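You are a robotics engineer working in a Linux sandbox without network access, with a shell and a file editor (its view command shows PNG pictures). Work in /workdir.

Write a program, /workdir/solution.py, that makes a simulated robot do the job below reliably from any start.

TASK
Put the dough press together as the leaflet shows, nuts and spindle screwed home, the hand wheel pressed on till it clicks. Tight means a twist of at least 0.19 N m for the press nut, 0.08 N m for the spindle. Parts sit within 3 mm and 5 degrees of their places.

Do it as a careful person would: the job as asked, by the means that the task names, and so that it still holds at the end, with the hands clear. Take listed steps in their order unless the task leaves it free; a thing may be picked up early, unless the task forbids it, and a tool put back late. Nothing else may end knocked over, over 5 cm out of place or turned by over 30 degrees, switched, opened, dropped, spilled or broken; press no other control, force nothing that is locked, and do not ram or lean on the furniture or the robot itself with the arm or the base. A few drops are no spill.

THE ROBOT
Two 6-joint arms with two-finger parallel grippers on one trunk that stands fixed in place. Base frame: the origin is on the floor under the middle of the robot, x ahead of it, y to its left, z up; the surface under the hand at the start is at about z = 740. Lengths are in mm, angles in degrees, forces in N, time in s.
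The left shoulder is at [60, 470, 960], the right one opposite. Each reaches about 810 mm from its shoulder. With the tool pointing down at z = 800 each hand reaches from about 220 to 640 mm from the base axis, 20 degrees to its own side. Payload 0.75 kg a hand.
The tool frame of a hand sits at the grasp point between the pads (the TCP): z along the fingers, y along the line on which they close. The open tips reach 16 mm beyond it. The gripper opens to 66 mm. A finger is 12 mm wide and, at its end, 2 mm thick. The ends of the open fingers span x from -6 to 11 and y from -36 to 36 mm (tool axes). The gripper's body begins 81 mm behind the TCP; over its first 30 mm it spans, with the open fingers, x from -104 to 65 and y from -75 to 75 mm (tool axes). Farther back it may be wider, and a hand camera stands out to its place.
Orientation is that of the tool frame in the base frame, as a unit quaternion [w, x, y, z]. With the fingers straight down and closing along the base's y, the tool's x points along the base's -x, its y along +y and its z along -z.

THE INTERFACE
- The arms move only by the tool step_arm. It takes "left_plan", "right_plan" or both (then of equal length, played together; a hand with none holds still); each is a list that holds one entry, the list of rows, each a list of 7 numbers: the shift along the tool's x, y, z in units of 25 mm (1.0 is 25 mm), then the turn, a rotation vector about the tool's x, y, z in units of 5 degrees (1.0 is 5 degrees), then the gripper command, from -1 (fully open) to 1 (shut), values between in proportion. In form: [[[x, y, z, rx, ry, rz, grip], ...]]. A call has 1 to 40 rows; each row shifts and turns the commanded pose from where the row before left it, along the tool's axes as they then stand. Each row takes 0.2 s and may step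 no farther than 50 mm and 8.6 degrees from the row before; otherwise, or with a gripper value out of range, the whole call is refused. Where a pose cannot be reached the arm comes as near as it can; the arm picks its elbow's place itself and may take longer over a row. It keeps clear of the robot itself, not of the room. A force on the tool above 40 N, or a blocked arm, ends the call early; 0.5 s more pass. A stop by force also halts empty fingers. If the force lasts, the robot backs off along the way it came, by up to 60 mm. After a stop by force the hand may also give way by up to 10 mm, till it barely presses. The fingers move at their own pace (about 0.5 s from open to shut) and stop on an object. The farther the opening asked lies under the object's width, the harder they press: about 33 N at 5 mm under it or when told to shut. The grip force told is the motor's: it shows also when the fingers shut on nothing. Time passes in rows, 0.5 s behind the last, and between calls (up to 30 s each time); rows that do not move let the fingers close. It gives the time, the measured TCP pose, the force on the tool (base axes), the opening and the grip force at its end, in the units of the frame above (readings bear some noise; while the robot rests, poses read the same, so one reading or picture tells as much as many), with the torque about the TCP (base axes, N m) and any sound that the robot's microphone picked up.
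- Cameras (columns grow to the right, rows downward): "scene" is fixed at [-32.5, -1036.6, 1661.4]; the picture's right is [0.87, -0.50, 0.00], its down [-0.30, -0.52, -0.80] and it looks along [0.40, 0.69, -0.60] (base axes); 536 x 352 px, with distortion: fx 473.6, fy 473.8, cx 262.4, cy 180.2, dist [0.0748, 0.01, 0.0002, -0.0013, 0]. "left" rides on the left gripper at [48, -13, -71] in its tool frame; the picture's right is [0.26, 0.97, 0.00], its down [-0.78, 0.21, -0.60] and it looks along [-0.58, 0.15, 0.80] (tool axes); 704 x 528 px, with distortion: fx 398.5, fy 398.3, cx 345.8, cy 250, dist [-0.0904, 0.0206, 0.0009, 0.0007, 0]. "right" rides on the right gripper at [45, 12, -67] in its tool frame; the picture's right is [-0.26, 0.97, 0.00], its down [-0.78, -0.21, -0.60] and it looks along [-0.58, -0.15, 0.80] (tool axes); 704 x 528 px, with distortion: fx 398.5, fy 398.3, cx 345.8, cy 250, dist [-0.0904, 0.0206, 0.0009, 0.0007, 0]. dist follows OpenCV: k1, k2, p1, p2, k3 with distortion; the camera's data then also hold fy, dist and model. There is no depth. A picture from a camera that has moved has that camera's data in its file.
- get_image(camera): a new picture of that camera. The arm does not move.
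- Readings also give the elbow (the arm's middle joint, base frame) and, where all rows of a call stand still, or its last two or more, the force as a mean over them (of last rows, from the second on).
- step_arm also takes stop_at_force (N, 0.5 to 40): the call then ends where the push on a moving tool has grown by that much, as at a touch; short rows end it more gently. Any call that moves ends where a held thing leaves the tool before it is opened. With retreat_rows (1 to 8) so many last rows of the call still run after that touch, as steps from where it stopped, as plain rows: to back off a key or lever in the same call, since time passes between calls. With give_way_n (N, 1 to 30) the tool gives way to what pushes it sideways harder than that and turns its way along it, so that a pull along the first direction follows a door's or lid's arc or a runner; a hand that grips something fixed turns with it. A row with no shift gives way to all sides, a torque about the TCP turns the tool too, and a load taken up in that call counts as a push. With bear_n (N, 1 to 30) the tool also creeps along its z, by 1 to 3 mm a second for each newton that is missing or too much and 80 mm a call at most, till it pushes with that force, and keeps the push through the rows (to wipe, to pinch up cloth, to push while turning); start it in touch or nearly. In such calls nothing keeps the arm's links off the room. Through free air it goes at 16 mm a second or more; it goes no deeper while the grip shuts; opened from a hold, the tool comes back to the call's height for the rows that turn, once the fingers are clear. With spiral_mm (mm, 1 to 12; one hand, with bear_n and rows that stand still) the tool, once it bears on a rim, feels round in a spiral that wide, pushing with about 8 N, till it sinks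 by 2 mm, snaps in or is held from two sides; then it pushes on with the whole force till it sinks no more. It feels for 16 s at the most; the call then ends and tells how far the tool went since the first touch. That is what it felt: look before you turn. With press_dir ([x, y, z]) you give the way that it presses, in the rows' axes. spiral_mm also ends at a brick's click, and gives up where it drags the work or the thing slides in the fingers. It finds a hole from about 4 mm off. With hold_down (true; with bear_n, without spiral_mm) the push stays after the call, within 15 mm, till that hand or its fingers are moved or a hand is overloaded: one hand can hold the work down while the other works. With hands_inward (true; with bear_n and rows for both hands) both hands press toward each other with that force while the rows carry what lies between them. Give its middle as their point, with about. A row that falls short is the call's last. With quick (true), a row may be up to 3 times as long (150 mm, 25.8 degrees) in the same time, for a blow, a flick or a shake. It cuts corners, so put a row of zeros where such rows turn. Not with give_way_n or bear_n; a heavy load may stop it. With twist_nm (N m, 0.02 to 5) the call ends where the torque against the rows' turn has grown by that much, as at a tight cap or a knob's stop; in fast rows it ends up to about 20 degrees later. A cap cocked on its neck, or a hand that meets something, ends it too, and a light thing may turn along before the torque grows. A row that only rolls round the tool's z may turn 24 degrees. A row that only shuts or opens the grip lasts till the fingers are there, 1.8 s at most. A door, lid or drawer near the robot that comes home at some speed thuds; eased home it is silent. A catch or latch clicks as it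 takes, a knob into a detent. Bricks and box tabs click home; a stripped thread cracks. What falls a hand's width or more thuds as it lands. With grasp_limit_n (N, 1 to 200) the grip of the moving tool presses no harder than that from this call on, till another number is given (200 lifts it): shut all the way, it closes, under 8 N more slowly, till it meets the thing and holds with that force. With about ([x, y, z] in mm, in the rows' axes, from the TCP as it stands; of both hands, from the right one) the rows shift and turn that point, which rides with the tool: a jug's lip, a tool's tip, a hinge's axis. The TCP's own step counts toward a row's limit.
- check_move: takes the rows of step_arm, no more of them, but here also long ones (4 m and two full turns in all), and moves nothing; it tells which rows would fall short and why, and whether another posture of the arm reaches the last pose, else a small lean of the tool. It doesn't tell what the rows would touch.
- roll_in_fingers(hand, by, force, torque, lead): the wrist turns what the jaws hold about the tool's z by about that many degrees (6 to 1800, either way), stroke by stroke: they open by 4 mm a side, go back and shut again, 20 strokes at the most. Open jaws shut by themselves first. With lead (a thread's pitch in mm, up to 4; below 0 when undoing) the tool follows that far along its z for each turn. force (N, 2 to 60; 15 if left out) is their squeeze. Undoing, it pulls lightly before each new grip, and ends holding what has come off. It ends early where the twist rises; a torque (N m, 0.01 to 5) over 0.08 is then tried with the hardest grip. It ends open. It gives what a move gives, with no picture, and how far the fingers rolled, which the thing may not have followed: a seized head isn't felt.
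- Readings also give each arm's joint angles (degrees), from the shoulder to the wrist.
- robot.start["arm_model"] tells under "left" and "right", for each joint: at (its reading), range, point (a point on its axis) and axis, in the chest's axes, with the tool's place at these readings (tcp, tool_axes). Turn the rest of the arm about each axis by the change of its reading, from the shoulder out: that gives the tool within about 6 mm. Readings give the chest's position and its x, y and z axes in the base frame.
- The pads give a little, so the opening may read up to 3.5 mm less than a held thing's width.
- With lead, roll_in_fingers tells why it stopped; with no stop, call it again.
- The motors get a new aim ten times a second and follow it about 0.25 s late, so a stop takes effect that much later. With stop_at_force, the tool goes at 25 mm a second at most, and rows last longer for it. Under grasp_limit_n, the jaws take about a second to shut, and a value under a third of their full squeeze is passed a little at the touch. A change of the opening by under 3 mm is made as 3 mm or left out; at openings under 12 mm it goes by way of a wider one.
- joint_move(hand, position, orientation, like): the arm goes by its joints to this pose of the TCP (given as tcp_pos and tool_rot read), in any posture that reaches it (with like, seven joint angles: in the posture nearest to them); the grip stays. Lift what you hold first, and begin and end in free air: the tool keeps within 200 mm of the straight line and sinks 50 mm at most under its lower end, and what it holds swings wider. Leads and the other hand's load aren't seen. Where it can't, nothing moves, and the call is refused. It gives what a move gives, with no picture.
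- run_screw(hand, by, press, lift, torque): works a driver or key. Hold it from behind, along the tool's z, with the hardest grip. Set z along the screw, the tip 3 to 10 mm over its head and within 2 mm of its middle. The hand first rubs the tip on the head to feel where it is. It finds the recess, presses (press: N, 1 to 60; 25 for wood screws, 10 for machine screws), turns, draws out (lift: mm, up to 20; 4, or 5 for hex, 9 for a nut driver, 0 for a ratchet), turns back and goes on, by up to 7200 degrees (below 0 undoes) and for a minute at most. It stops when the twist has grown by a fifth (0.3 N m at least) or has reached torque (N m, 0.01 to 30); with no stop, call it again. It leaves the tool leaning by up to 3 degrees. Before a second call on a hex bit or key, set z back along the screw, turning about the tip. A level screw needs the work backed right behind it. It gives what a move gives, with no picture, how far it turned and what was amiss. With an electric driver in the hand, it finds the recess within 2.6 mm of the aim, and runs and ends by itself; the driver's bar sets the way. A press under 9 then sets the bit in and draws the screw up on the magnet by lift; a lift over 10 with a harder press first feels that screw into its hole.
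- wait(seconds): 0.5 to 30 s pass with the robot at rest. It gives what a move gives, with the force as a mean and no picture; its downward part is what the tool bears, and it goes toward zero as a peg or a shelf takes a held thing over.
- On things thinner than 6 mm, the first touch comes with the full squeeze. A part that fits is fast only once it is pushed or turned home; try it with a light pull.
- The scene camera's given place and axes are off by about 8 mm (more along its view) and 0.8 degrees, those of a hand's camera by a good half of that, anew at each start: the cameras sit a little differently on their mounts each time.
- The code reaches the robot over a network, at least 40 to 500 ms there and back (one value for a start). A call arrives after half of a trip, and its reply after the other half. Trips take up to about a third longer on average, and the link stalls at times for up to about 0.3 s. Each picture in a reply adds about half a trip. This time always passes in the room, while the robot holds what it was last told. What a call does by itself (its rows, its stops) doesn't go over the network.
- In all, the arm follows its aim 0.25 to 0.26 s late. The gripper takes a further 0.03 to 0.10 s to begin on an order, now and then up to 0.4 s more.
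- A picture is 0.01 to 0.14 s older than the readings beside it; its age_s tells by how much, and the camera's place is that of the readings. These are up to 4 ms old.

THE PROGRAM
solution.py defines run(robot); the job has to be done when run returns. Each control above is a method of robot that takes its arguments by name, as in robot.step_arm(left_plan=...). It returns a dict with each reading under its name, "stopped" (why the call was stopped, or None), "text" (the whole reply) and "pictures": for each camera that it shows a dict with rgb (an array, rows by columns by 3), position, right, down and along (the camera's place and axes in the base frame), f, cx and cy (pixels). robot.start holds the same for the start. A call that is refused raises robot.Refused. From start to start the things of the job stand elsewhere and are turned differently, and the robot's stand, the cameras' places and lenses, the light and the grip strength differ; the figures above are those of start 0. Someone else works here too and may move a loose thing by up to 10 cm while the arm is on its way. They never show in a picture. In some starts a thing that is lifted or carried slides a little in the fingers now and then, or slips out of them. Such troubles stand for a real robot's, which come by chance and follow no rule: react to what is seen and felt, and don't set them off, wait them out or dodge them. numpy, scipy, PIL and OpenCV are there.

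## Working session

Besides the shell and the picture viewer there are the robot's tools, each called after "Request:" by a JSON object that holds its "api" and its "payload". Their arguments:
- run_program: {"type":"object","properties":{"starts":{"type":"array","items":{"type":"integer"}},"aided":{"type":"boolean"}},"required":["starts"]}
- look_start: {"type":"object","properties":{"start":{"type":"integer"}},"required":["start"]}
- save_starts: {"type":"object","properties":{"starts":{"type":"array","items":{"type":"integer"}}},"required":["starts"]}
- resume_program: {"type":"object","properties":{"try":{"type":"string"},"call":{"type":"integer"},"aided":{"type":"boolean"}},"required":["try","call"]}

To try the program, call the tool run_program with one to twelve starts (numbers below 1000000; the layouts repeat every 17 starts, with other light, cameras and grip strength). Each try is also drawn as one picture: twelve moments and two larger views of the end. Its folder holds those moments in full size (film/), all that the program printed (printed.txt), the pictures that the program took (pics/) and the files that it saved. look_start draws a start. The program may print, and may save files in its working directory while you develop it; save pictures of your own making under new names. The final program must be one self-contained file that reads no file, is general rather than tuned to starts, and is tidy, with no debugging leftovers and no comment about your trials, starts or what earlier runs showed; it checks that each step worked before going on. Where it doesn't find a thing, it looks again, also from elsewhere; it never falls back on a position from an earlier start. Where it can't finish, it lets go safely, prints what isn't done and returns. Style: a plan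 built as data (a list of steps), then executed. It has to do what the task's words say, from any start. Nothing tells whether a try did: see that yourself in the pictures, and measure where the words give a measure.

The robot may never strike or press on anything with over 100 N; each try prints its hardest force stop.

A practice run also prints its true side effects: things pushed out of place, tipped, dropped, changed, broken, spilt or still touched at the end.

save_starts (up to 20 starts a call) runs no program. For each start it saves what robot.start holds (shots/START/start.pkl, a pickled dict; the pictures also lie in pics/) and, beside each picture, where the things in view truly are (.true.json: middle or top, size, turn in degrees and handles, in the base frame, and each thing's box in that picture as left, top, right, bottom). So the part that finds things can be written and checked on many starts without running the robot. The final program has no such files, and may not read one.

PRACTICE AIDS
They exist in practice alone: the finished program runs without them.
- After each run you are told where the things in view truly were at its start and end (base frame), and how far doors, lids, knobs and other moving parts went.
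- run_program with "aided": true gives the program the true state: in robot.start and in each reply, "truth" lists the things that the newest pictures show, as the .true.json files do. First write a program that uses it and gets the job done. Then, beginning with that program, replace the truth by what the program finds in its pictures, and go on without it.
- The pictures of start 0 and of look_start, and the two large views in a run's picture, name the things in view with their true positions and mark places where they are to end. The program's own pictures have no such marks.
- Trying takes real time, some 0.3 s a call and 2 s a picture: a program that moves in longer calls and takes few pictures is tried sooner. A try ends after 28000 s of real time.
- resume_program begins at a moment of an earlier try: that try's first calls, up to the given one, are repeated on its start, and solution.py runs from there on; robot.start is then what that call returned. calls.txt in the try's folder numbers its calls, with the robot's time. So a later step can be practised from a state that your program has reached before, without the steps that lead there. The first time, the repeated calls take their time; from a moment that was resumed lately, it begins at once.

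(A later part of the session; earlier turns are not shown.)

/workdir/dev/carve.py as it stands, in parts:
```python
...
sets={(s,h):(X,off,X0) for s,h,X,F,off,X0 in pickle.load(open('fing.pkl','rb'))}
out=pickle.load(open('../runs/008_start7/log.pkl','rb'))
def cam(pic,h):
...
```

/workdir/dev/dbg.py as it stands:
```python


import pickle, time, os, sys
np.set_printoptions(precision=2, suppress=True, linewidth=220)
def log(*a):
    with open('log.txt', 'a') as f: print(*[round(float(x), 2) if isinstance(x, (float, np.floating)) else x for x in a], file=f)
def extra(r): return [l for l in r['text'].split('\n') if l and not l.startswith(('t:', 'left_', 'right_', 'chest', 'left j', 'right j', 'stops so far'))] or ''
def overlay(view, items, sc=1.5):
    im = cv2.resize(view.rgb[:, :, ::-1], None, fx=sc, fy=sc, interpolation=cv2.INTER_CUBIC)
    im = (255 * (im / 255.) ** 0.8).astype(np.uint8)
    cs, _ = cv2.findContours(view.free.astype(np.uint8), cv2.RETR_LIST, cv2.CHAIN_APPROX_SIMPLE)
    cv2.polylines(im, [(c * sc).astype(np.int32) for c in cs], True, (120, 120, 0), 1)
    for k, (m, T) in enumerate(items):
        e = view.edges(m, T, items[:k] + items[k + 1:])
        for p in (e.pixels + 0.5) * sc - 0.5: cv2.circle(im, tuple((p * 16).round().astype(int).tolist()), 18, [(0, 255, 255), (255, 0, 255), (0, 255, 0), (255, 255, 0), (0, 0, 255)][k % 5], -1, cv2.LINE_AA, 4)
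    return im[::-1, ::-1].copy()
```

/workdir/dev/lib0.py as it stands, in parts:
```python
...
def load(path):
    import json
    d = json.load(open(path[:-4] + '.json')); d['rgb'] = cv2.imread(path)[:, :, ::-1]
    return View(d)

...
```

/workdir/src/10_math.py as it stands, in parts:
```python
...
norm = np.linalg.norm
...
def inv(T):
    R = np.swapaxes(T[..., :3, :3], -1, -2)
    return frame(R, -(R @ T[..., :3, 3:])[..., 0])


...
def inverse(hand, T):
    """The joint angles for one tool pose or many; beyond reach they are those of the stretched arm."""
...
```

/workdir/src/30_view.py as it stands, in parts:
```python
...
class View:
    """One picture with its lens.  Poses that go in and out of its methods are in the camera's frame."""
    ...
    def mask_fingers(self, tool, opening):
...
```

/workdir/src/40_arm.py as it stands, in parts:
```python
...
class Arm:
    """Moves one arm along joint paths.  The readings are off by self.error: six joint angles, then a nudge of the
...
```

View /workdir/dev/v.jpg

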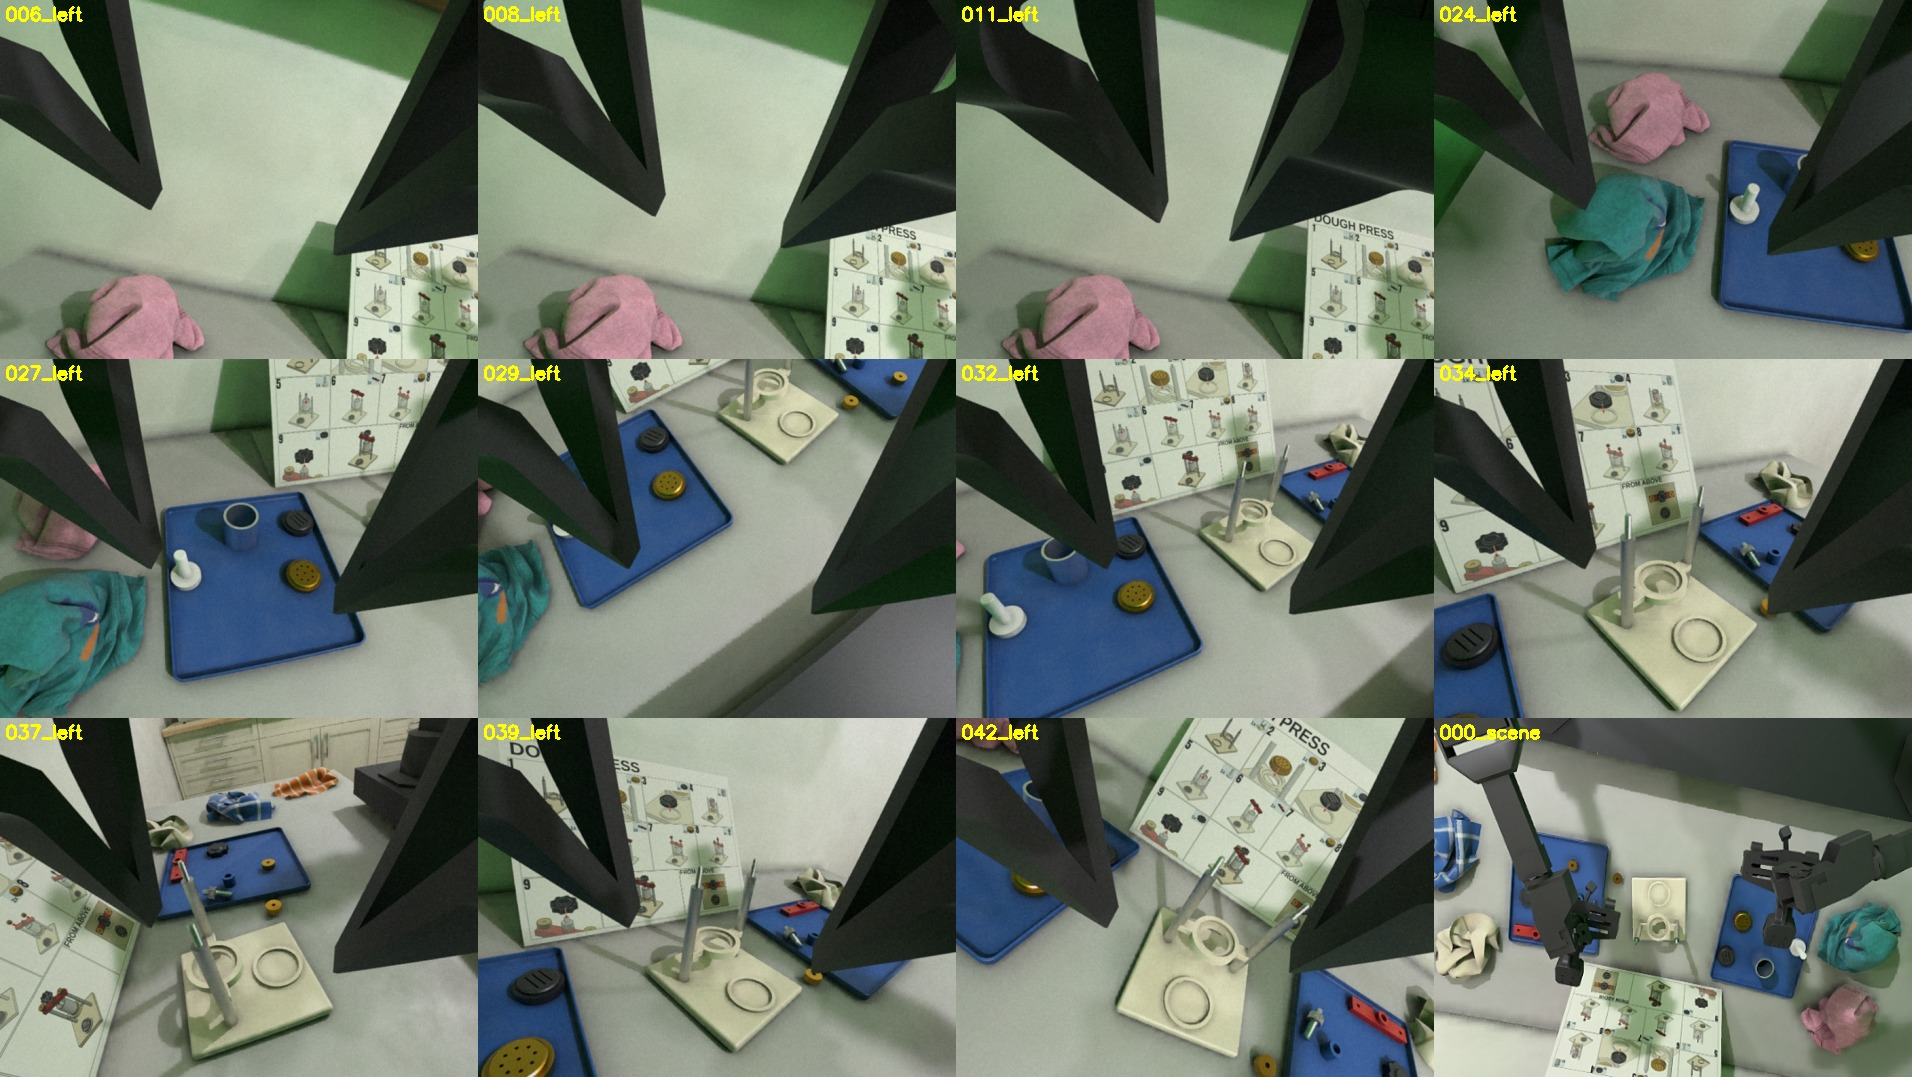

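View /workdir/dev/v2.jpg

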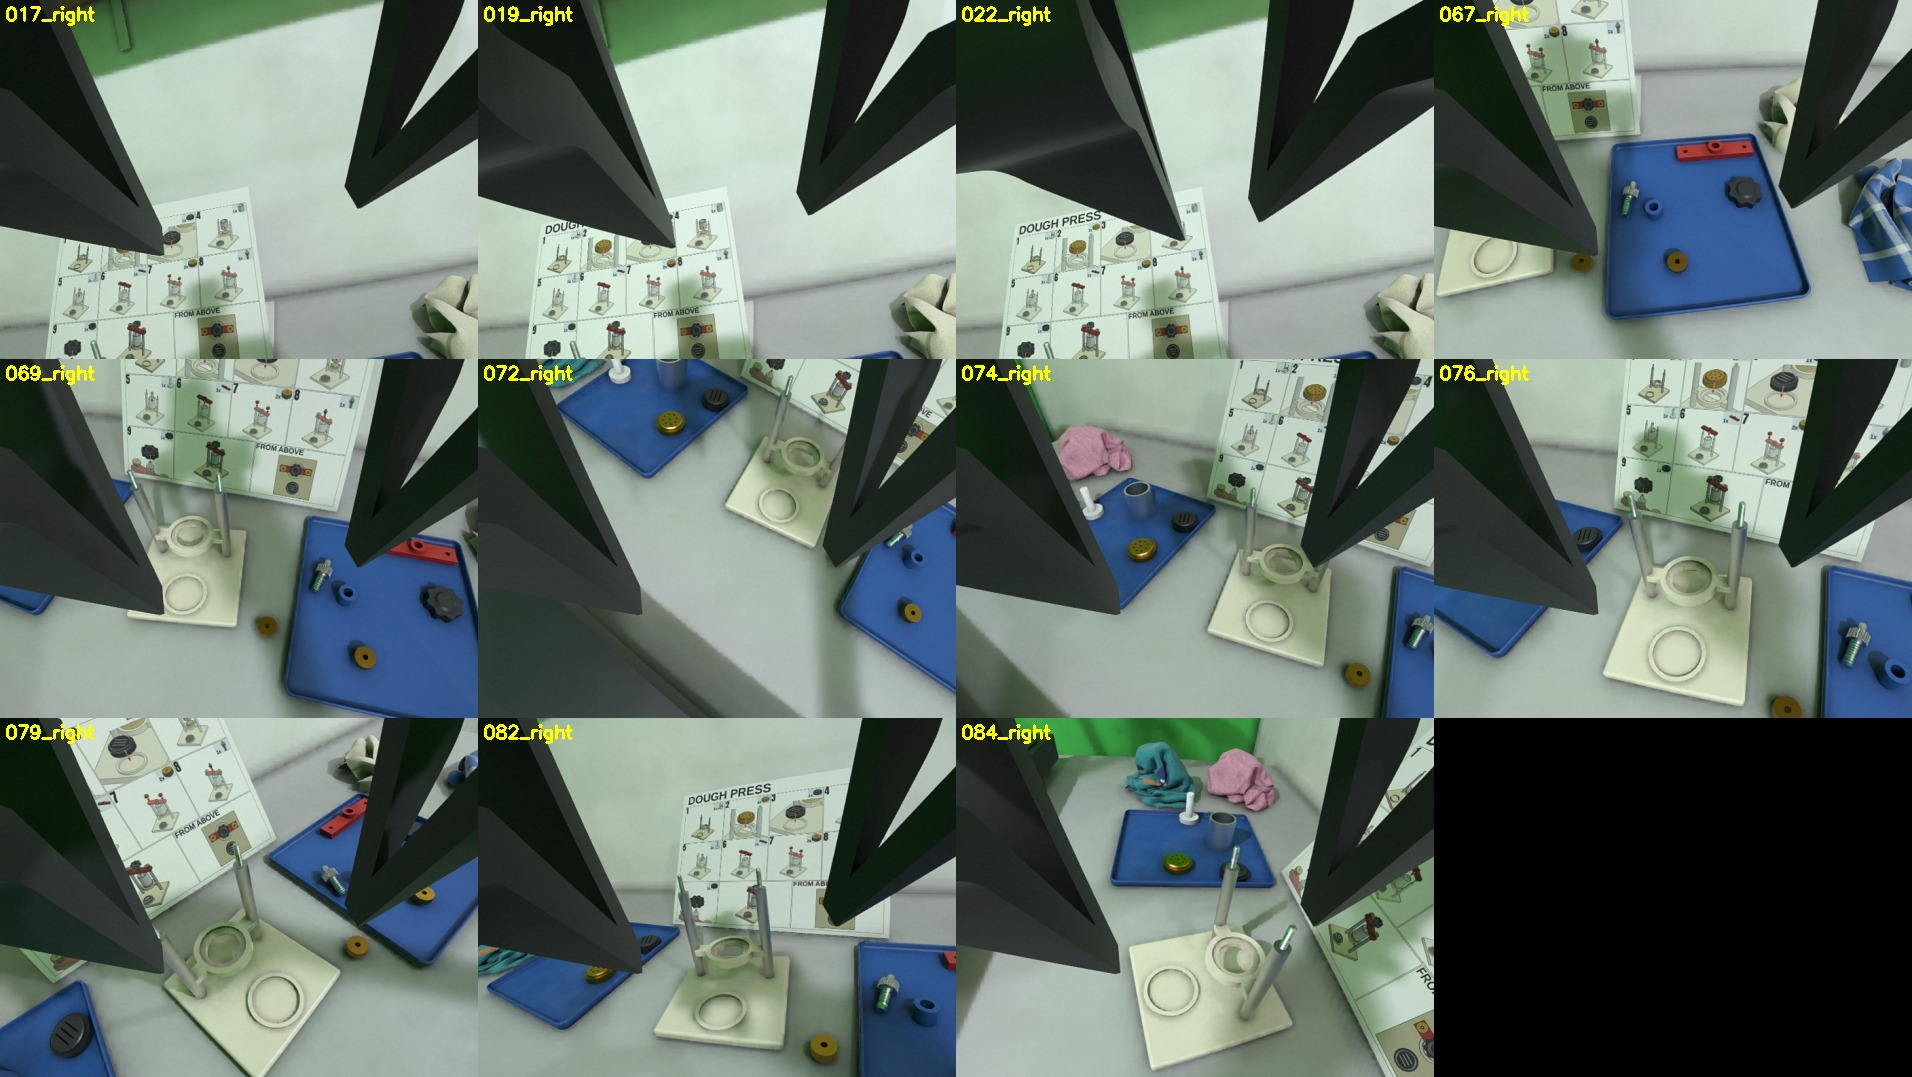

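Request:
{"api": "run_program", "payload": {"starts": [29,30,31,32,33], "aided": true}}

```text
start 29: the program ran to its end; ended at 107 s after 84 calls; force stops 0; side effects: none; picture: runs/010_start29/film.png
truly, at the start (base frame, mm): press stand middle [609.0, 112.0, 823.0], turned -96.0 degrees; ribbon die middle [448.0, 393.0, 752.0], turned 172.0 degrees; noodle die middle [585.0, 300.0, 752.0], turned 177.0 degrees; press barrel middle [553.0, 448.0, 773.0], turned 167.0 degrees; piston middle [673.0, 285.0, 776.0], turned -169.0 degrees; yoke middle [632.0, -254.0, 754.0], turned -81.0 degrees; press nut middle [441.0, -41.0, 747.0], turned 54.0 degrees; press nut middle [325.0, -39.0, 747.0], turned -30.0 degrees; spindle middle [425.0, -281.0, 754.0], turned -76.0 degrees; hand wheel middle [551.0, -195.0, 752.0], turned -101.0 degrees; yoke tray middle [544.0, -214.0, 752.0], turned -87.0 degrees
truly, at the end (base frame, mm): press stand middle [609.0, 112.0, 823.0], turned -96.0 degrees; ribbon die middle [448.0, 393.0, 752.0], turned 172.0 degrees; noodle die middle [585.0, 300.0, 752.0], turned 177.0 degrees; press barrel middle [553.0, 448.0, 773.0], turned 167.0 degrees; piston middle [673.0, 285.0, 776.0], turned -169.0 degrees; yoke middle [632.0, -254.0, 754.0], turned -81.0 degrees; press nut middle [441.0, -41.0, 747.0], turned 54.0 degrees; press nut middle [325.0, -39.0, 747.0], turned -30.0 degrees; spindle middle [425.0, -281.0, 754.0], turned -76.0 degrees; hand wheel middle [551.0, -195.0, 752.0], turned -101.0 degrees; orange dish cloth middle [285.0, -621.0, 752.0], its own corners [[243.0, -602.0, 741.0], [206.0, -644.0, 740.0], [379.0, -719.0, 741.0], [359.0, -544.0, 741.0]], 46% lying open; blue tea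 towel middle [540.0, -526.0, 761.0], its own corners [[530.0, -472.0, 741.0], [611.0, -621.0, 741.0], [559.0, -616.0, 757.0], [444.0, -417.0, 741.0]], 23% lying open; barrel tray middle [561.0, 376.0, 747.0], turned -87.0 degrees; teal t-shirt middle [516.0, 645.0, 775.0], its own corners (two of the hem, then the upper outer ends) [[582.0, 641.0, 741.0], [524.0, 640.0, 741.0], [481.0, 740.0, 741.0], [571.0, 567.0, 746.0]], the middle of its top edge [429.0, 646.0, 748.0], 19% lying open; yoke tray middle [544.0, -214.0, 752.0], turned -87.0 degrees

start 30: the program ran to its end; ended at 139 s after 87 calls; force stops 0; side effects: none; picture: runs/010_start30/film.png
truly, at the start (base frame, mm): press stand middle [411.0, -28.0, 823.0], turned -68.0 degrees; ribbon die middle [450.0, 304.0, 752.0], turned 111.0 degrees; noodle die middle [488.0, 188.0, 752.0], turned -1.0 degrees; press barrel middle [595.0, 271.0, 773.0], turned -29.0 degrees; piston middle [396.0, 203.0, 776.0], turned 41.0 degrees; yoke middle [605.0, -167.0, 755.0], turned -92.0 degrees; press nut middle [412.0, -229.0, 751.0], turned -53.0 degrees; press nut middle [271.0, -241.0, 747.0], turned -91.0 degrees; spindle middle [524.0, -380.0, 754.0], turned 145.0 degrees; hand wheel middle [505.0, -303.0, 752.0], turned 113.0 degrees; yoke tray middle [516.0, -280.0, 752.0], turned -92.0 degrees; barrel tray middle [509.0, 231.0, 747.0], turned -89.0 degrees
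truly, at the end (base frame, mm): press stand middle [411.0, -28.0, 823.0], turned -68.0 degrees; ribbon die middle [450.0, 304.0, 752.0], turned 111.0 degrees; noodle die middle [488.0, 188.0, 752.0], turned -1.0 degrees; press barrel middle [595.0, 271.0, 773.0], turned -29.0 degrees; piston middle [396.0, 203.0, 776.0], turned 41.0 degrees; yoke middle [605.0, -167.0, 755.0], turned -92.0 degrees; press nut middle [412.0, -229.0, 751.0], turned -53.0 degrees; press nut middle [271.0, -241.0, 747.0], turned -91.0 degrees; spindle middle [524.0, -380.0, 754.0], turned 145.0 degrees; hand wheel middle [505.0, -303.0, 752.0], turned 113.0 degrees; teal t-shirt middle [466.0, 545.0, 775.0], its own corners (two of the hem, then the upper outer ends) [[532.0, 541.0, 741.0], [474.0, 540.0, 741.0], [431.0, 640.0, 741.0], [521.0, 467.0, 746.0]], the middle of its top edge [379.0, 546.0, 748.0], 19% lying open; yoke tray middle [516.0, -280.0, 752.0], turned -92.0 degrees; blue tea towel middle [490.0, -626.0, 761.0], its own corners [[480.0, -572.0, 741.0], [561.0, -721.0, 741.0], [509.0, -716.0, 757.0], [394.0, -517.0, 741.0]], 23% lying open; barrel tray middle [509.0, 231.0, 747.0], turned -89.0 degrees; orange dish cloth middle [235.0, -721.0, 752.0], its own corners [[193.0, -702.0, 741.0], [156.0, -744.0, 740.0], [329.0, -819.0, 741.0], [309.0, -644.0, 741.0]], 46% lying open

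start 31: the program ran to its end; ended at 117 s after 86 calls; force stops 0; side effects: none; picture: runs/010_start31/film.png
truly, at the start (base frame, mm): press stand middle [438.0, 4.0, 823.0], turned 109.0 degrees; ribbon die middle [531.0, 311.0, 752.0], turned 63.0 degrees; noodle die middle [406.0, 183.0, 752.0], turned -43.0 degrees; press barrel middle [495.0, 174.0, 773.0], turned 153.0 degrees; piston middle [389.0, 279.0, 776.0], turned -76.0 degrees; yoke middle [587.0, -276.0, 754.0], turned 95.0 degrees; press nut middle [310.0, -201.0, 747.0], turned -153.0 degrees; press nut middle [434.0, -134.0, 747.0], turned 112.0 degrees; spindle middle [416.0, -371.0, 754.0], turned 93.0 degrees; hand wheel middle [499.0, -370.0, 752.0], turned 7.0 degrees; yoke tray middle [510.0, -290.0, 752.0], turned -90.0 degrees; barrel tray middle [499.0, 272.0, 747.0], turned -77.0 degrees
truly, at the end (base frame, mm): press stand middle [438.0, 4.0, 823.0], turned 109.0 degrees; ribbon die middle [531.0, 311.0, 752.0], turned 63.0 degrees; noodle die middle [406.0, 183.0, 752.0], turned -43.0 degrees; press barrel middle [495.0, 174.0, 773.0], turned 153.0 degrees; piston middle [389.0, 279.0, 776.0], turned -76.0 degrees; yoke middle [587.0, -276.0, 754.0], turned 95.0 degrees; press nut middle [310.0, -201.0, 747.0], turned -153.0 degrees; press nut middle [434.0, -134.0, 747.0], turned 112.0 degrees; spindle middle [416.0, -371.0, 754.0], turned 93.0 degrees; hand wheel middle [499.0, -370.0, 752.0], turned 7.0 degrees; teal t-shirt middle [466.0, 545.0, 775.0], its own corners (two of the hem, then the upper outer ends) [[532.0, 541.0, 741.0], [474.0, 540.0, 741.0], [432.0, 639.0, 741.0], [521.0, 467.0, 746.0]], the middle of its top edge [379.0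, 546.0, 748.0], 19% lying open; yoke tray middle [510.0, -290.0, 752.0], turned -90.0 degrees; barrel tray middle [499.0, 272.0, 747.0], turned -77.0 degrees; blue tea towel middle [490.0, -627.0, 761.0], its own corners [[480.0, -572.0, 741.0], [561.0, -721.0, 741.0], [509.0, -717.0, 757.0], [394.0, -517.0, 741.0]], 23% lying open; orange dish cloth middle [235.0, -721.0, 752.0], its own corners [[193.0, -702.0, 741.0], [155.0, -744.0, 740.0], [328.0, -819.0, 741.0], [309.0, -644.0, 741.0]], 46% lying open

start 32: the program ran to its end; ended at 142 s after 91 calls; force stops 0; side effects: none; picture: runs/010_start32/film.png
truly, at the start (base frame, mm): press stand middle [472.0, 122.0, 823.0], turned 32.0 degrees; ribbon die middle [489.0, 410.0, 752.0], turned 138.0 degrees; noodle die middle [539.0, 324.0, 752.0], turned -22.0 degrees; press barrel middle [585.0, 490.0, 773.0], turned -108.0 degrees; piston middle [453.0, 316.0, 776.0], turned 137.0 degrees; yoke middle [633.0, -210.0, 754.0], turned -91.0 degrees; press nut middle [440.0, -111.0, 751.0], turned -47.0 degrees; press nut middle [459.0, -30.0, 747.0], turned 110.0 degrees; spindle middle [646.0, -102.0, 754.0], turned -171.0 degrees; hand wheel middle [566.0, -282.0, 752.0], turned 174.0 degrees; barrel tray middle [552.0, 396.0, 747.0], turned -85.0 degrees; yoke tray middle [563.0, -209.0, 752.0], turned -91.0 degrees; teal t-shirt middle [516.0, 645.0, 775.0], its own corners (two of the hem, then the upper outer ends) [[582.0, 641.0, 741.0], [524.0, 640.0, 741.0], [482.0, 739.0, 741.0], [571.0, 567.0, 746.0]], the middle of its top edge [429.0, 646.0, 748.0], 19% lying open
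truly, at the end (base frame, mm): press stand middle [472.0, 122.0, 823.0], turned 32.0 degrees; ribbon die middle [489.0, 410.0, 752.0], turned 138.0 degrees; noodle die middle [539.0, 324.0, 752.0], turned -22.0 degrees; press barrel middle [585.0, 490.0, 773.0], turned -108.0 degrees; piston middle [453.0, 316.0, 776.0], turned 137.0 degrees; yoke middle [633.0, -210.0, 754.0], turned -91.0 degrees; press nut middle [440.0, -111.0, 751.0], turned -47.0 degrees; press nut middle [459.0, -30.0, 747.0], turned 110.0 degrees; spindle middle [646.0, -102.0, 754.0], turned -171.0 degrees; hand wheel middle [566.0, -282.0, 752.0], turned 174.0 degrees; orange dish cloth middle [285.0, -621.0, 752.0], its own corners [[243.0, -602.0, 741.0], [205.0, -644.0, 740.0], [378.0, -719.0, 741.0], [359.0, -544.0, 741.0]], 46% lying open; blue tea towel middle [540.0, -527.0, 761.0], its own corners [[530.0, -472.0, 741.0], [611.0, -621.0, 741.0], [559.0, -617.0, 757.0], [444.0, -417.0, 741.0]], 23% lying open; barrel tray middle [552.0, 396.0, 747.0], turned -85.0 degrees; teal t-shirt middle [516.0, 645.0, 775.0], its own corners (two of the hem, then the upper outer ends) [[582.0, 641.0, 741.0], [524.0, 640.0, 741.0], [482.0, 739.0, 741.0], [571.0, 567.0, 746.0]], the middle of its top edge [429.0, 646.0, 748.0], 19% lying open; yoke tray middle [563.0, -209.0, 752.0], turned -91.0 degrees

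start 33: the program ran to its end; ended at 118 s after 89 calls; force stops 0; side effects: none; picture: runs/010_start33/film.png
truly, at the start (base frame, mm): press stand middle [566.0, -24.0, 823.0], turned -91.0 degrees; ribbon die middle [485.0, 325.0, 752.0], turned -150.0 degrees; noodle die middle [480.0, 215.0, 752.0], turned -84.0 degrees; press barrel middle [622.0, 314.0, 773.0], turned -118.0 degrees; piston middle [622.0, 222.0, 776.0], turned -14.0 degrees; yoke middle [636.0, -361.0, 754.0], turned -122.0 degrees; press nut middle [396.0, -228.0, 747.0], turned -75.0 degrees; press nut middle [459.0, -132.0, 747.0], turned 15.0 degrees; spindle middle [586.0, -206.0, 754.0], turned 1.0 degrees; hand wheel middle [458.0, -392.0, 752.0], turned -136.0 degrees; barrel tray middle [543.0, 281.0, 747.0], turned -84.0 degrees; yoke tray middle [551.0, -314.0, 752.0], turned -91.0 degrees
truly, at the end (base frame, mm): press stand middle [566.0, -24.0, 823.0], turned -91.0 degrees; ribbon die middle [485.0, 325.0, 752.0], turned -150.0 degrees; noodle die middle [480.0, 215.0, 752.0], turned -84.0 degrees; press barrel middle [622.0, 314.0, 773.0], turned -118.0 degrees; piston middle [622.0, 222.0, 776.0], turned -14.0 degrees; yoke middle [636.0, -361.0, 754.0], turned -122.0 degrees; press nut middle [396.0, -228.0, 747.0], turned -75.0 degrees; press nut middle [459.0, -132.0, 747.0], turned 15.0 degrees; spindle middle [586.0, -206.0, 754.0], turned 1.0 degrees; hand wheel middle [458.0, -392.0, 752.0], turned -136.0 degrees; teal t-shirt middle [516.0, 545.0, 775.0], its own corners (two of the hem, then the upper outer ends) [[582.0, 541.0, 741.0], [524.0, 540.0, 741.0], [481.0, 640.0, 741.0], [571.0, 467.0, 746.0]], the middle of its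 top edge [429.0, 546.0, 748.0], 19% lying open; yoke tray middle [551.0, -314.0, 752.0], turned -91.0 degrees; barrel tray middle [543.0, 281.0, 747.0], turned -84.0 degrees; blue tea towel middle [540.0, -626.0, 761.0], its own corners [[530.0, -572.0, 741.0], [611.0, -721.0, 741.0], [559.0, -716.0, 757.0], [444.0, -517.0, 741.0]], 23% lying open; orange dish cloth middle [285.0, -721.0, 752.0], its own corners [[243.0, -702.0, 741.0], [206.0, -744.0, 740.0], [379.0, -819.0, 741.0], [359.0, -644.0, 741.0]], 46% lying open
```

```bash
cd /workdir; rm -f dev/cal7.pkl dev/cal10.pkl dev/cal13.pkl dev/cal14.pkl; cat dev/c2.py dev/c3.py; sed -n 1,60p dev/dims.py; df -h /workdir | tail -1
```

```text
from dims import *
np.set_printoptions(precision=2)
def feats(h,q):
    s=-1 if h=='left' else 1
    A=Rz(s*q[0]); e=A@Ry(q[1])@np.array([59.55,0,300.]); B=A@Ry(q[1]+q[2]); w=e+B[:,2]*FORE
    B2=B@Rz(s*q[3]); R=B2@Ry(q[4])@Rz(s*q[5]); g=np.array([0,0,-1.])
    ms=[(0.8,e*0.7),(0.85,e+B[:,2]*170),(0.9,w+R[:,2]*70)]
    tq=lambda ax,o,ms: sum(m*9.81*np.cross((p-o)/1000,g)@ax for m,p in ms)
    return np.array([0,tq(A[:,1],0*e,ms),tq(A[:,1],e,ms[1:]),tq(s*B[:,2],w,ms[2:]),tq(B2[:,1],w,ms[2:]),0])
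if __name__=='__main__':
  for s in [14]:
    rec=pickle.load(open(f'cal{s}.pkl','rb'))
    for h in SH:
        E=[e for e in rec if e['h']==h and e.get('q',0)>0.55 and e['n']>150]
        if len(E)<20: continue
        for e in E:
            e['tool']=frame(q2R(e['read'][h+'_tool_rot']),e['read'][h+'_tcp_pos']); e['X']=inv(e['tool'])@View(e['pic']).T
            e['qq']=ik(h,e['tool'][:3,3],e['tool'][:3,:3]); e['f']=feats(h,e['qq'])
        X0=E[0]['X']
        for mode in ['off','off+grav']:
            def res(x,raw=False):
                r=[]
                for e in E:
                    p,R=fk(h,e['qq']+x[:6]+(x[12:18]*e['f'] if 'grav' in mode else 0))
                    C=frame(R,p)@X0@nudge(x[6:12]); W=e['W']@nudge(np.r_[x[18:20],0,0,0,x[20]])
                    g=gap(W@frame(p=(0,30,80)),C@e['T']@frame(p=(0,30,80))); r.append(g if raw else g/[.5,.5,.5,.2,.2,.2])
                if raw: return np.array(r)
                return np.r_[np.concatenate(r),x[:6]/5,x[6:9]/5,x[9:12]/1,x[12:18]/3,x[18:21]/0.3]
            r=least_squares(res,np.zeros(21),loss='soft_l1'); x=r.x; g=res(x,True)
            print(s,h,mode,'off',x[:6],'X',x[6:12],'c',x[13:17],'rms',np.sqrt((g**2).mean(0)))
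        if True:
            for e,gg in list(zip(E,g))[:26]: print("  ",e["tag"][0],e["qq"].round(0).astype(int),gg.round(1),round(e["q"],2),e["n"])
from dims import *
from c2 import feats
np.set_printoptions(precision=2)
sets=[]
for s,h in [(7,'left'),(7,'right'),(13,'right'),(10,'right'),(14,'right'),(14,'left')]:
    rec=pickle.load(open(f'cal{s}.pkl','rb'))
    E=[e for e in rec if e['h']==h and e.get('q',0)>0.55 and e['n']>150]
    Xs=np.array([gap(np.eye(4),inv(frame(q2R(e['read'][h+'_tool_rot']),e['read'][h+'_tcp_pos']))@View(e['pic']).T) for e in E]); X0=nudge(np.median(Xs,0))
    for e in E:
        e['tool']=View(e['pic']).T@inv(X0); e['qq']=ik(h,e['tool'][:3,3],e['tool'][:3,:3])
    E=[e for e in E if abs(e['qq'][4])>20]
    def res(x,raw=False):
        r=[]
        for e in E:
            p,R=fk(h,e['qq']+x[:6]); C=frame(R,p)@X0@nudge(x[6:12]); W=e['W']@nudge(np.r_[x[12:14],0,0,0,x[14]])
            g=gap(W@frame(p=(0,30,80)),C@e['T']@frame(p=(0,30,80))); r.append(g if raw else g/[.5,.5,.5,.2,.2,.2])
        if raw: return np.array(r)
        return np.r_[np.concatenate(r),x[:6]/5,x[6:9]/5,x[9:12]/1,x[12:15]/0.3]
    x=least_squares(res,np.zeros(15),loss='cauchy').x; g=res(x,True)
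    print(s,h,x[:6],x[6:12],'med',np.median(abs(g),0),'max',abs(g).max(0))
    sets.append((s,h,X0@nudge(x[6:12]),[(e['pic'],e['read'][h+'_finger_gap']) for e in rec if e['h']==h and e['tag']=='finger'],x[:6],X0))
pickle.dump(sets,open('fing.pkl','wb'))
s,h,X,F,_,_=sets[0]; v=View(F[0][0])
for uv,y in [((209.5,151),-33),((207.5,189),-33),((480,216),33),((463,246),33),((162,280),-33),((480,340),33),((173.5,215.5),-33),((495.5,283),33)]:
    d=X[:3,:3]@v.rays([uv])[0]; print(uv,X[:3,3]+d*(y-X[1,3])/d[1])
from lib0 import *
from scipy.optimize import least_squares
def finger_mask(v):
    g=cv2.GaussianBlur(v.rgb,(0,0),1.5).astype(int)
    dark=((g.max(2)<75)&(g[...,2]-g[...,0]<14)).astype(np.uint8)
    dark=cv2.morphologyEx(dark,cv2.MORPH_OPEN,np.ones((9,9)))
    n,l,st,_=cv2.connectedComponentsWithStats(dark)
    m=np.isin(l,[i for i in range(1,n) if st[i,4]>15000])
    v.free=cv2.dilate(m.astype(np.uint8),np.ones((13,13)))==0
def bundle(views,Ts,build,d0,free,reaches=(6,4,3,2,2),prior=3.0,say=True):
    d=dict(d0);Ts=list(Ts)
    for reach in reaches:
        obs=[];m=build(d)
        for v,T in zip(views,Ts):
            P,uv,n,ok,ids=seen_edges(v,m,T); off,st=find_edges(v,uv,n,reach); ok=ok&(st>0)
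            obs.append((ok,uv[ok]+off[ok,None]*n[ok],n[ok],np.sqrt(st[ok]/(st[ok]+0.06)),ids[ok],inv(T)[:3,3]))
        k=len(free)
        def res(x):
            dd=dict(d,**dict(zip(free,x[:k])));m=build(dd);r=[(x[:k]-[d0[f] for f in free])/prior]
            for i,(v,T,(ok,q,n,w,_,eye)) in enumerate(zip(views,Ts,obs)):
                T=T@nudge(x[k+6*i:k+6*i+6]);P=outline(m,eye)[0][ok]
                r.append(w*((v.project(apply(T,P))-q)*n).sum(1))
            return np.concatenate(r)
        r=least_squares(res,np.r_[[d[f] for f in free],np.zeros(6*len(views))],loss='cauchy',f_scale=0.15*reach+0.1,max_nfev=15)
        d.update(zip(free,r.x[:k]));Ts=[T@nudge(r.x[k+6*i:k+6*i+6]) for i,T in enumerate(Ts)]
    if say: print({f:round(float(d[f]),2) for f in free},'med',np.median(abs(r.fun)).round(2))
    return d,Ts
def M(t,m): t.m=m; return t
def stand(d):
    m=[Box((-d['w'],-d['l'],0),(d['w'],d['l'],d['zp']),'TB',(24,24,1),0.06),
       Tube(d['gro'],d['zp'],d['zg'],d['gri'],(0,d['gy']),'TtBb'),
       Tube(d['cro'],d['zl'],d['zc'],d['cri'],(0,d['py']),'Ttb'),
       Tube(d['cro'],d['zb'],d['zl'],d['crh'],(0,d['py']),'Btb')]
    for s in (-1,1):
        m+=[M(Tube(d['pr'],d['zp'],d['zs'],0,(s*d['px'],d['py']),'TSB',16),30),M(Tube(d['sr'],d['zs'],d['zt'],0,(s*d['px'],d['py']),'TS',8),7)]
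        x=sorted([s*32,s*d['px']]); m.append(Box((x[0],d['py']-d['aw'],d['za0']),(x[1],d['py']+d['aw'],d['za']),'TBx',(4,1,1),0.15))
    return m
SD=dict(w=75,l=80,zp=10,gro=31,zg=14,gri=27,gy=-44,cro=32,zl=51,zc=56,cri=27,py=32,zb=44,crh=21,pr=7,zs=143,px=50.5,sr=3,zt=166,aw=7,za0=44,za=51)
/dev/vda        252G  2.7G   79G   4% /
```

```bash
cd /workdir; cat dev/e4.py dev/e5.py | head -70; cat > dev/data.py <<'EOF'
import glob, pickle, numpy as np, cv2
def load_src(*names):
    g = {}
    for f in sorted(glob.glob('/workdir/src/*.py')) + ['/workdir/dev/dbg.py']:
        exec(compile(open(f).read(), f, 'exec'), g)
    g['log'] = lambda *a: None
    return g
globals().update({k: v for k, v in load_src().items() if not k.startswith('__')})
def records(s):
    d = glob.glob(f'/workdir/runs/0[01][09]_start{s}')[0]
    out = pickle.load(open(d + '/log.pkl', 'rb'))
    for e in out: e['pic']['rgb'] = cv2.imdecode(e['pic']['rgb'], 1)
    return out
def fake_arm(hand, mount):
    a = Arm.__new__(Arm); a.hand, a.error, a.told_mount, a.held, a.gap = hand, np.zeros(12), mount, None, 66
    return a
def shot(a, e, mask=True):
    v = View(e['pic']); v.reading = a.reading = inverse(a.hand, v.told @ inv(a.told_mount)); a.gap = e['gap']; v.arm = a
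    if mask: v.mask_fingers(inv(a.mount), e['gap'])
    return v
def truths(recs):
    d = {}
    for e in recs:
        for t in e['truth']:
            if 'size' in t:
                if not any(norm(np.subtract(t['centre'], u['centre'])) < 6 for u in d.get(t['name'], [])): d.setdefault(t['name'], []).append(t)
    return d
def sheet(ims, cols, name='/workdir/dev/v.jpg'):
    ims = list(ims)
    while len(ims) % cols: ims.append(np.zeros_like(ims[0]))
    cv2.imwrite(name, np.vstack([np.hstack(ims[i:i + cols]) for i in range(0, len(ims), cols)]), [cv2.IMWRITE_JPEG_QUALITY, 90])
EOF
cd dev; python -c "
from data import *
ims=[]
for s in range(17,34):
    r=records(s); e=[e for e in r if e['tag']=='survey' and e['hand']=='right'][2]
    im=cv2.resize(e['pic']['rgb'][::-1,::-1,::-1],None,fx=.45,fy=.45,interpolation=cv2.INTER_AREA).copy(); cv2.putText(im,str(s-17),(5,20),0,.7,(0,255,255),2); ims.append(im)
sheet(ims,6)
"
```

```text
def run(robot):
    b=B2(robot); t=b.known['press stand']
    W=frame(Rz(t['yaw']),(*t['centre'][:2],740))
    posts=[apply(W,(s*50,30,95)) for s in (-1,1)]
    h,P=min(((h,p) for h in SH for p in posts),key=lambda a:np.linalg.norm(a[1]-SH[a[0]]))
    o='left' if h=='right' else 'right'
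    b.mv(o,[330,np.sign(SH[o][1])*350,1000],DOWN)
    R=radial(h,P,50); z=R[:,2]
    b.mv(h,P-z*90+[0,0,80],R); b.shot(h)
    b.mv(h,P-z*70,R); b.shot(h)
    b.mv(h,P+z*6,R,mm=15); b.shot(h)
    b.mv(h,P+z*6,R,1,hold=4); b.shot(h); say(b.known['press stand'])
    G=frame(R,P+z*6)
    for dp,a in [((-40,0,0),0),((-80,0,0),0),((-80,0,0),20),((-80,0,0),-20),((-80,0,15),-20),((-80,0,30),-20),((-80,0,50),-20),((-80,0,0),-20)]:
        b.mv(h,G[:3,3]+dp,Rz(a)@R,mm=6,deg=2.5,hold=3); b.shot('scene'); say(b.known['press stand'])
    b.shot(h)
    p,R=b.cmd[h]
    b.mv(h,p,R,-1,hold=3); b.mv(h,p-R[:,2]*70,R); b.shot(h)
    b.save()
def run(robot):
    b=B2(robot); t=b.known['press stand']; rng=np.random.default_rng(1)
    W=frame(Rz(t['yaw']),(*t['centre'][:2],740))
    b.shot('scene')
    for h in SH:
        o='left' if h=='right' else 'right'
        b.mv(o,[300,np.sign(SH[o][1])*380,1000],DOWN)
        pic=robot.start['pictures'][h]; v=View(pic); X=inv(frame(q2R(robot.start[h+'_tool_rot']),robot.start[h+'_tcp_pos']))@v.T
        p=np.array([450,np.sign(SH[h][1])*250,1000.])
        b.mv(h,p,radial(h,p,60))
        for g in [-1,-0.5,0,0.5,1]:
            b.mv(h,*b.cmd[h],g,hold=3,tag='finger'); b.shot(h)
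        b.mv(h,p,radial(h,p,20),-1)
        poses=[]
        while len(poses)<20:
            c=apply(W,(0,0,50)); R=radial(h,c,rng.uniform(-10,45),rng.uniform(-110,110)*(len(poses)%4>0))@Rx(rng.uniform(-15,15))
            ray=R@X[:3,:3]@np.array([0,-0.2,1]); d=rng.uniform(230,400)
            p=c-ray*d-R@X[:3,3]; q=ik(h,p,R)
            if q is None or q[2]<30 or q[2]>150 or abs(q[3])>60 or q[4]<15 or q[4]>120 or p[2]<935 or p[0]<230: continue
            if min((p+R@np.array(k))[2] for k in [(65,75,-81),(65,-75,-81),(-104,75,-81),(-104,-75,-81)])<925: continue
            poses.append((q[5],p,R))
        for _,p,R in sorted(poses,key=lambda a:a[0]):
            b.mv(h,p,R,hold=1,tag='stand'); b.shot(h)
        # pure rolls and a back-and-forth
        R=radial(h,c,0);p=c-R[:,0]*[1,1,0]*-110;p[2]=950
        for roll in [0,30,60,30,0,-30,-60,-30,0]:
            b.mv(h,p,R@Rz(roll),hold=1,tag='roll'); b.shot(h)
        for d in [(25,0,0),(-25,0,0),(0,25,0),(0,-25,0),(0,0,20),(0,0,-20)]:
            b.mv(h,p+R@np.array(d),R); b.mv(h,p,R,hold=1,tag='back'); b.shot(h)
        b.mv(h,[330,np.sign(SH[h][1])*300,1000],DOWN); b.shot(h)
        for n in (['ribbon die','noodle die','piston','press barrel'] if h=='left' else ['spindle','hand wheel','yoke','press nut']):
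            if n not in b.known: continue
            t=b.known[n]; c=np.array(t['centre']); top=t['foot_top_z'][1]
            for pit,roll in [(-15,0),(10,0),(35,0)]:
                R=radial(h,c,pit,roll); p=np.array([c[0],c[1],top+45])+R[:,0]*[1,1,0]*(20+pit*0.9)
                if ik(h,p,R) is None: continue
                p0,R0=b.cmd[h]
                if p0[2]<930 and np.linalg.norm(p0[:2]-p[:2])>70: b.mv(h,[p0[0],p0[1],900],R0)
                b.mv(h,p,R,tag=n);b.shot(h)
        p0,R0=b.cmd[h];b.mv(h,[p0[0],p0[1],950],R0)
    b.save()
```

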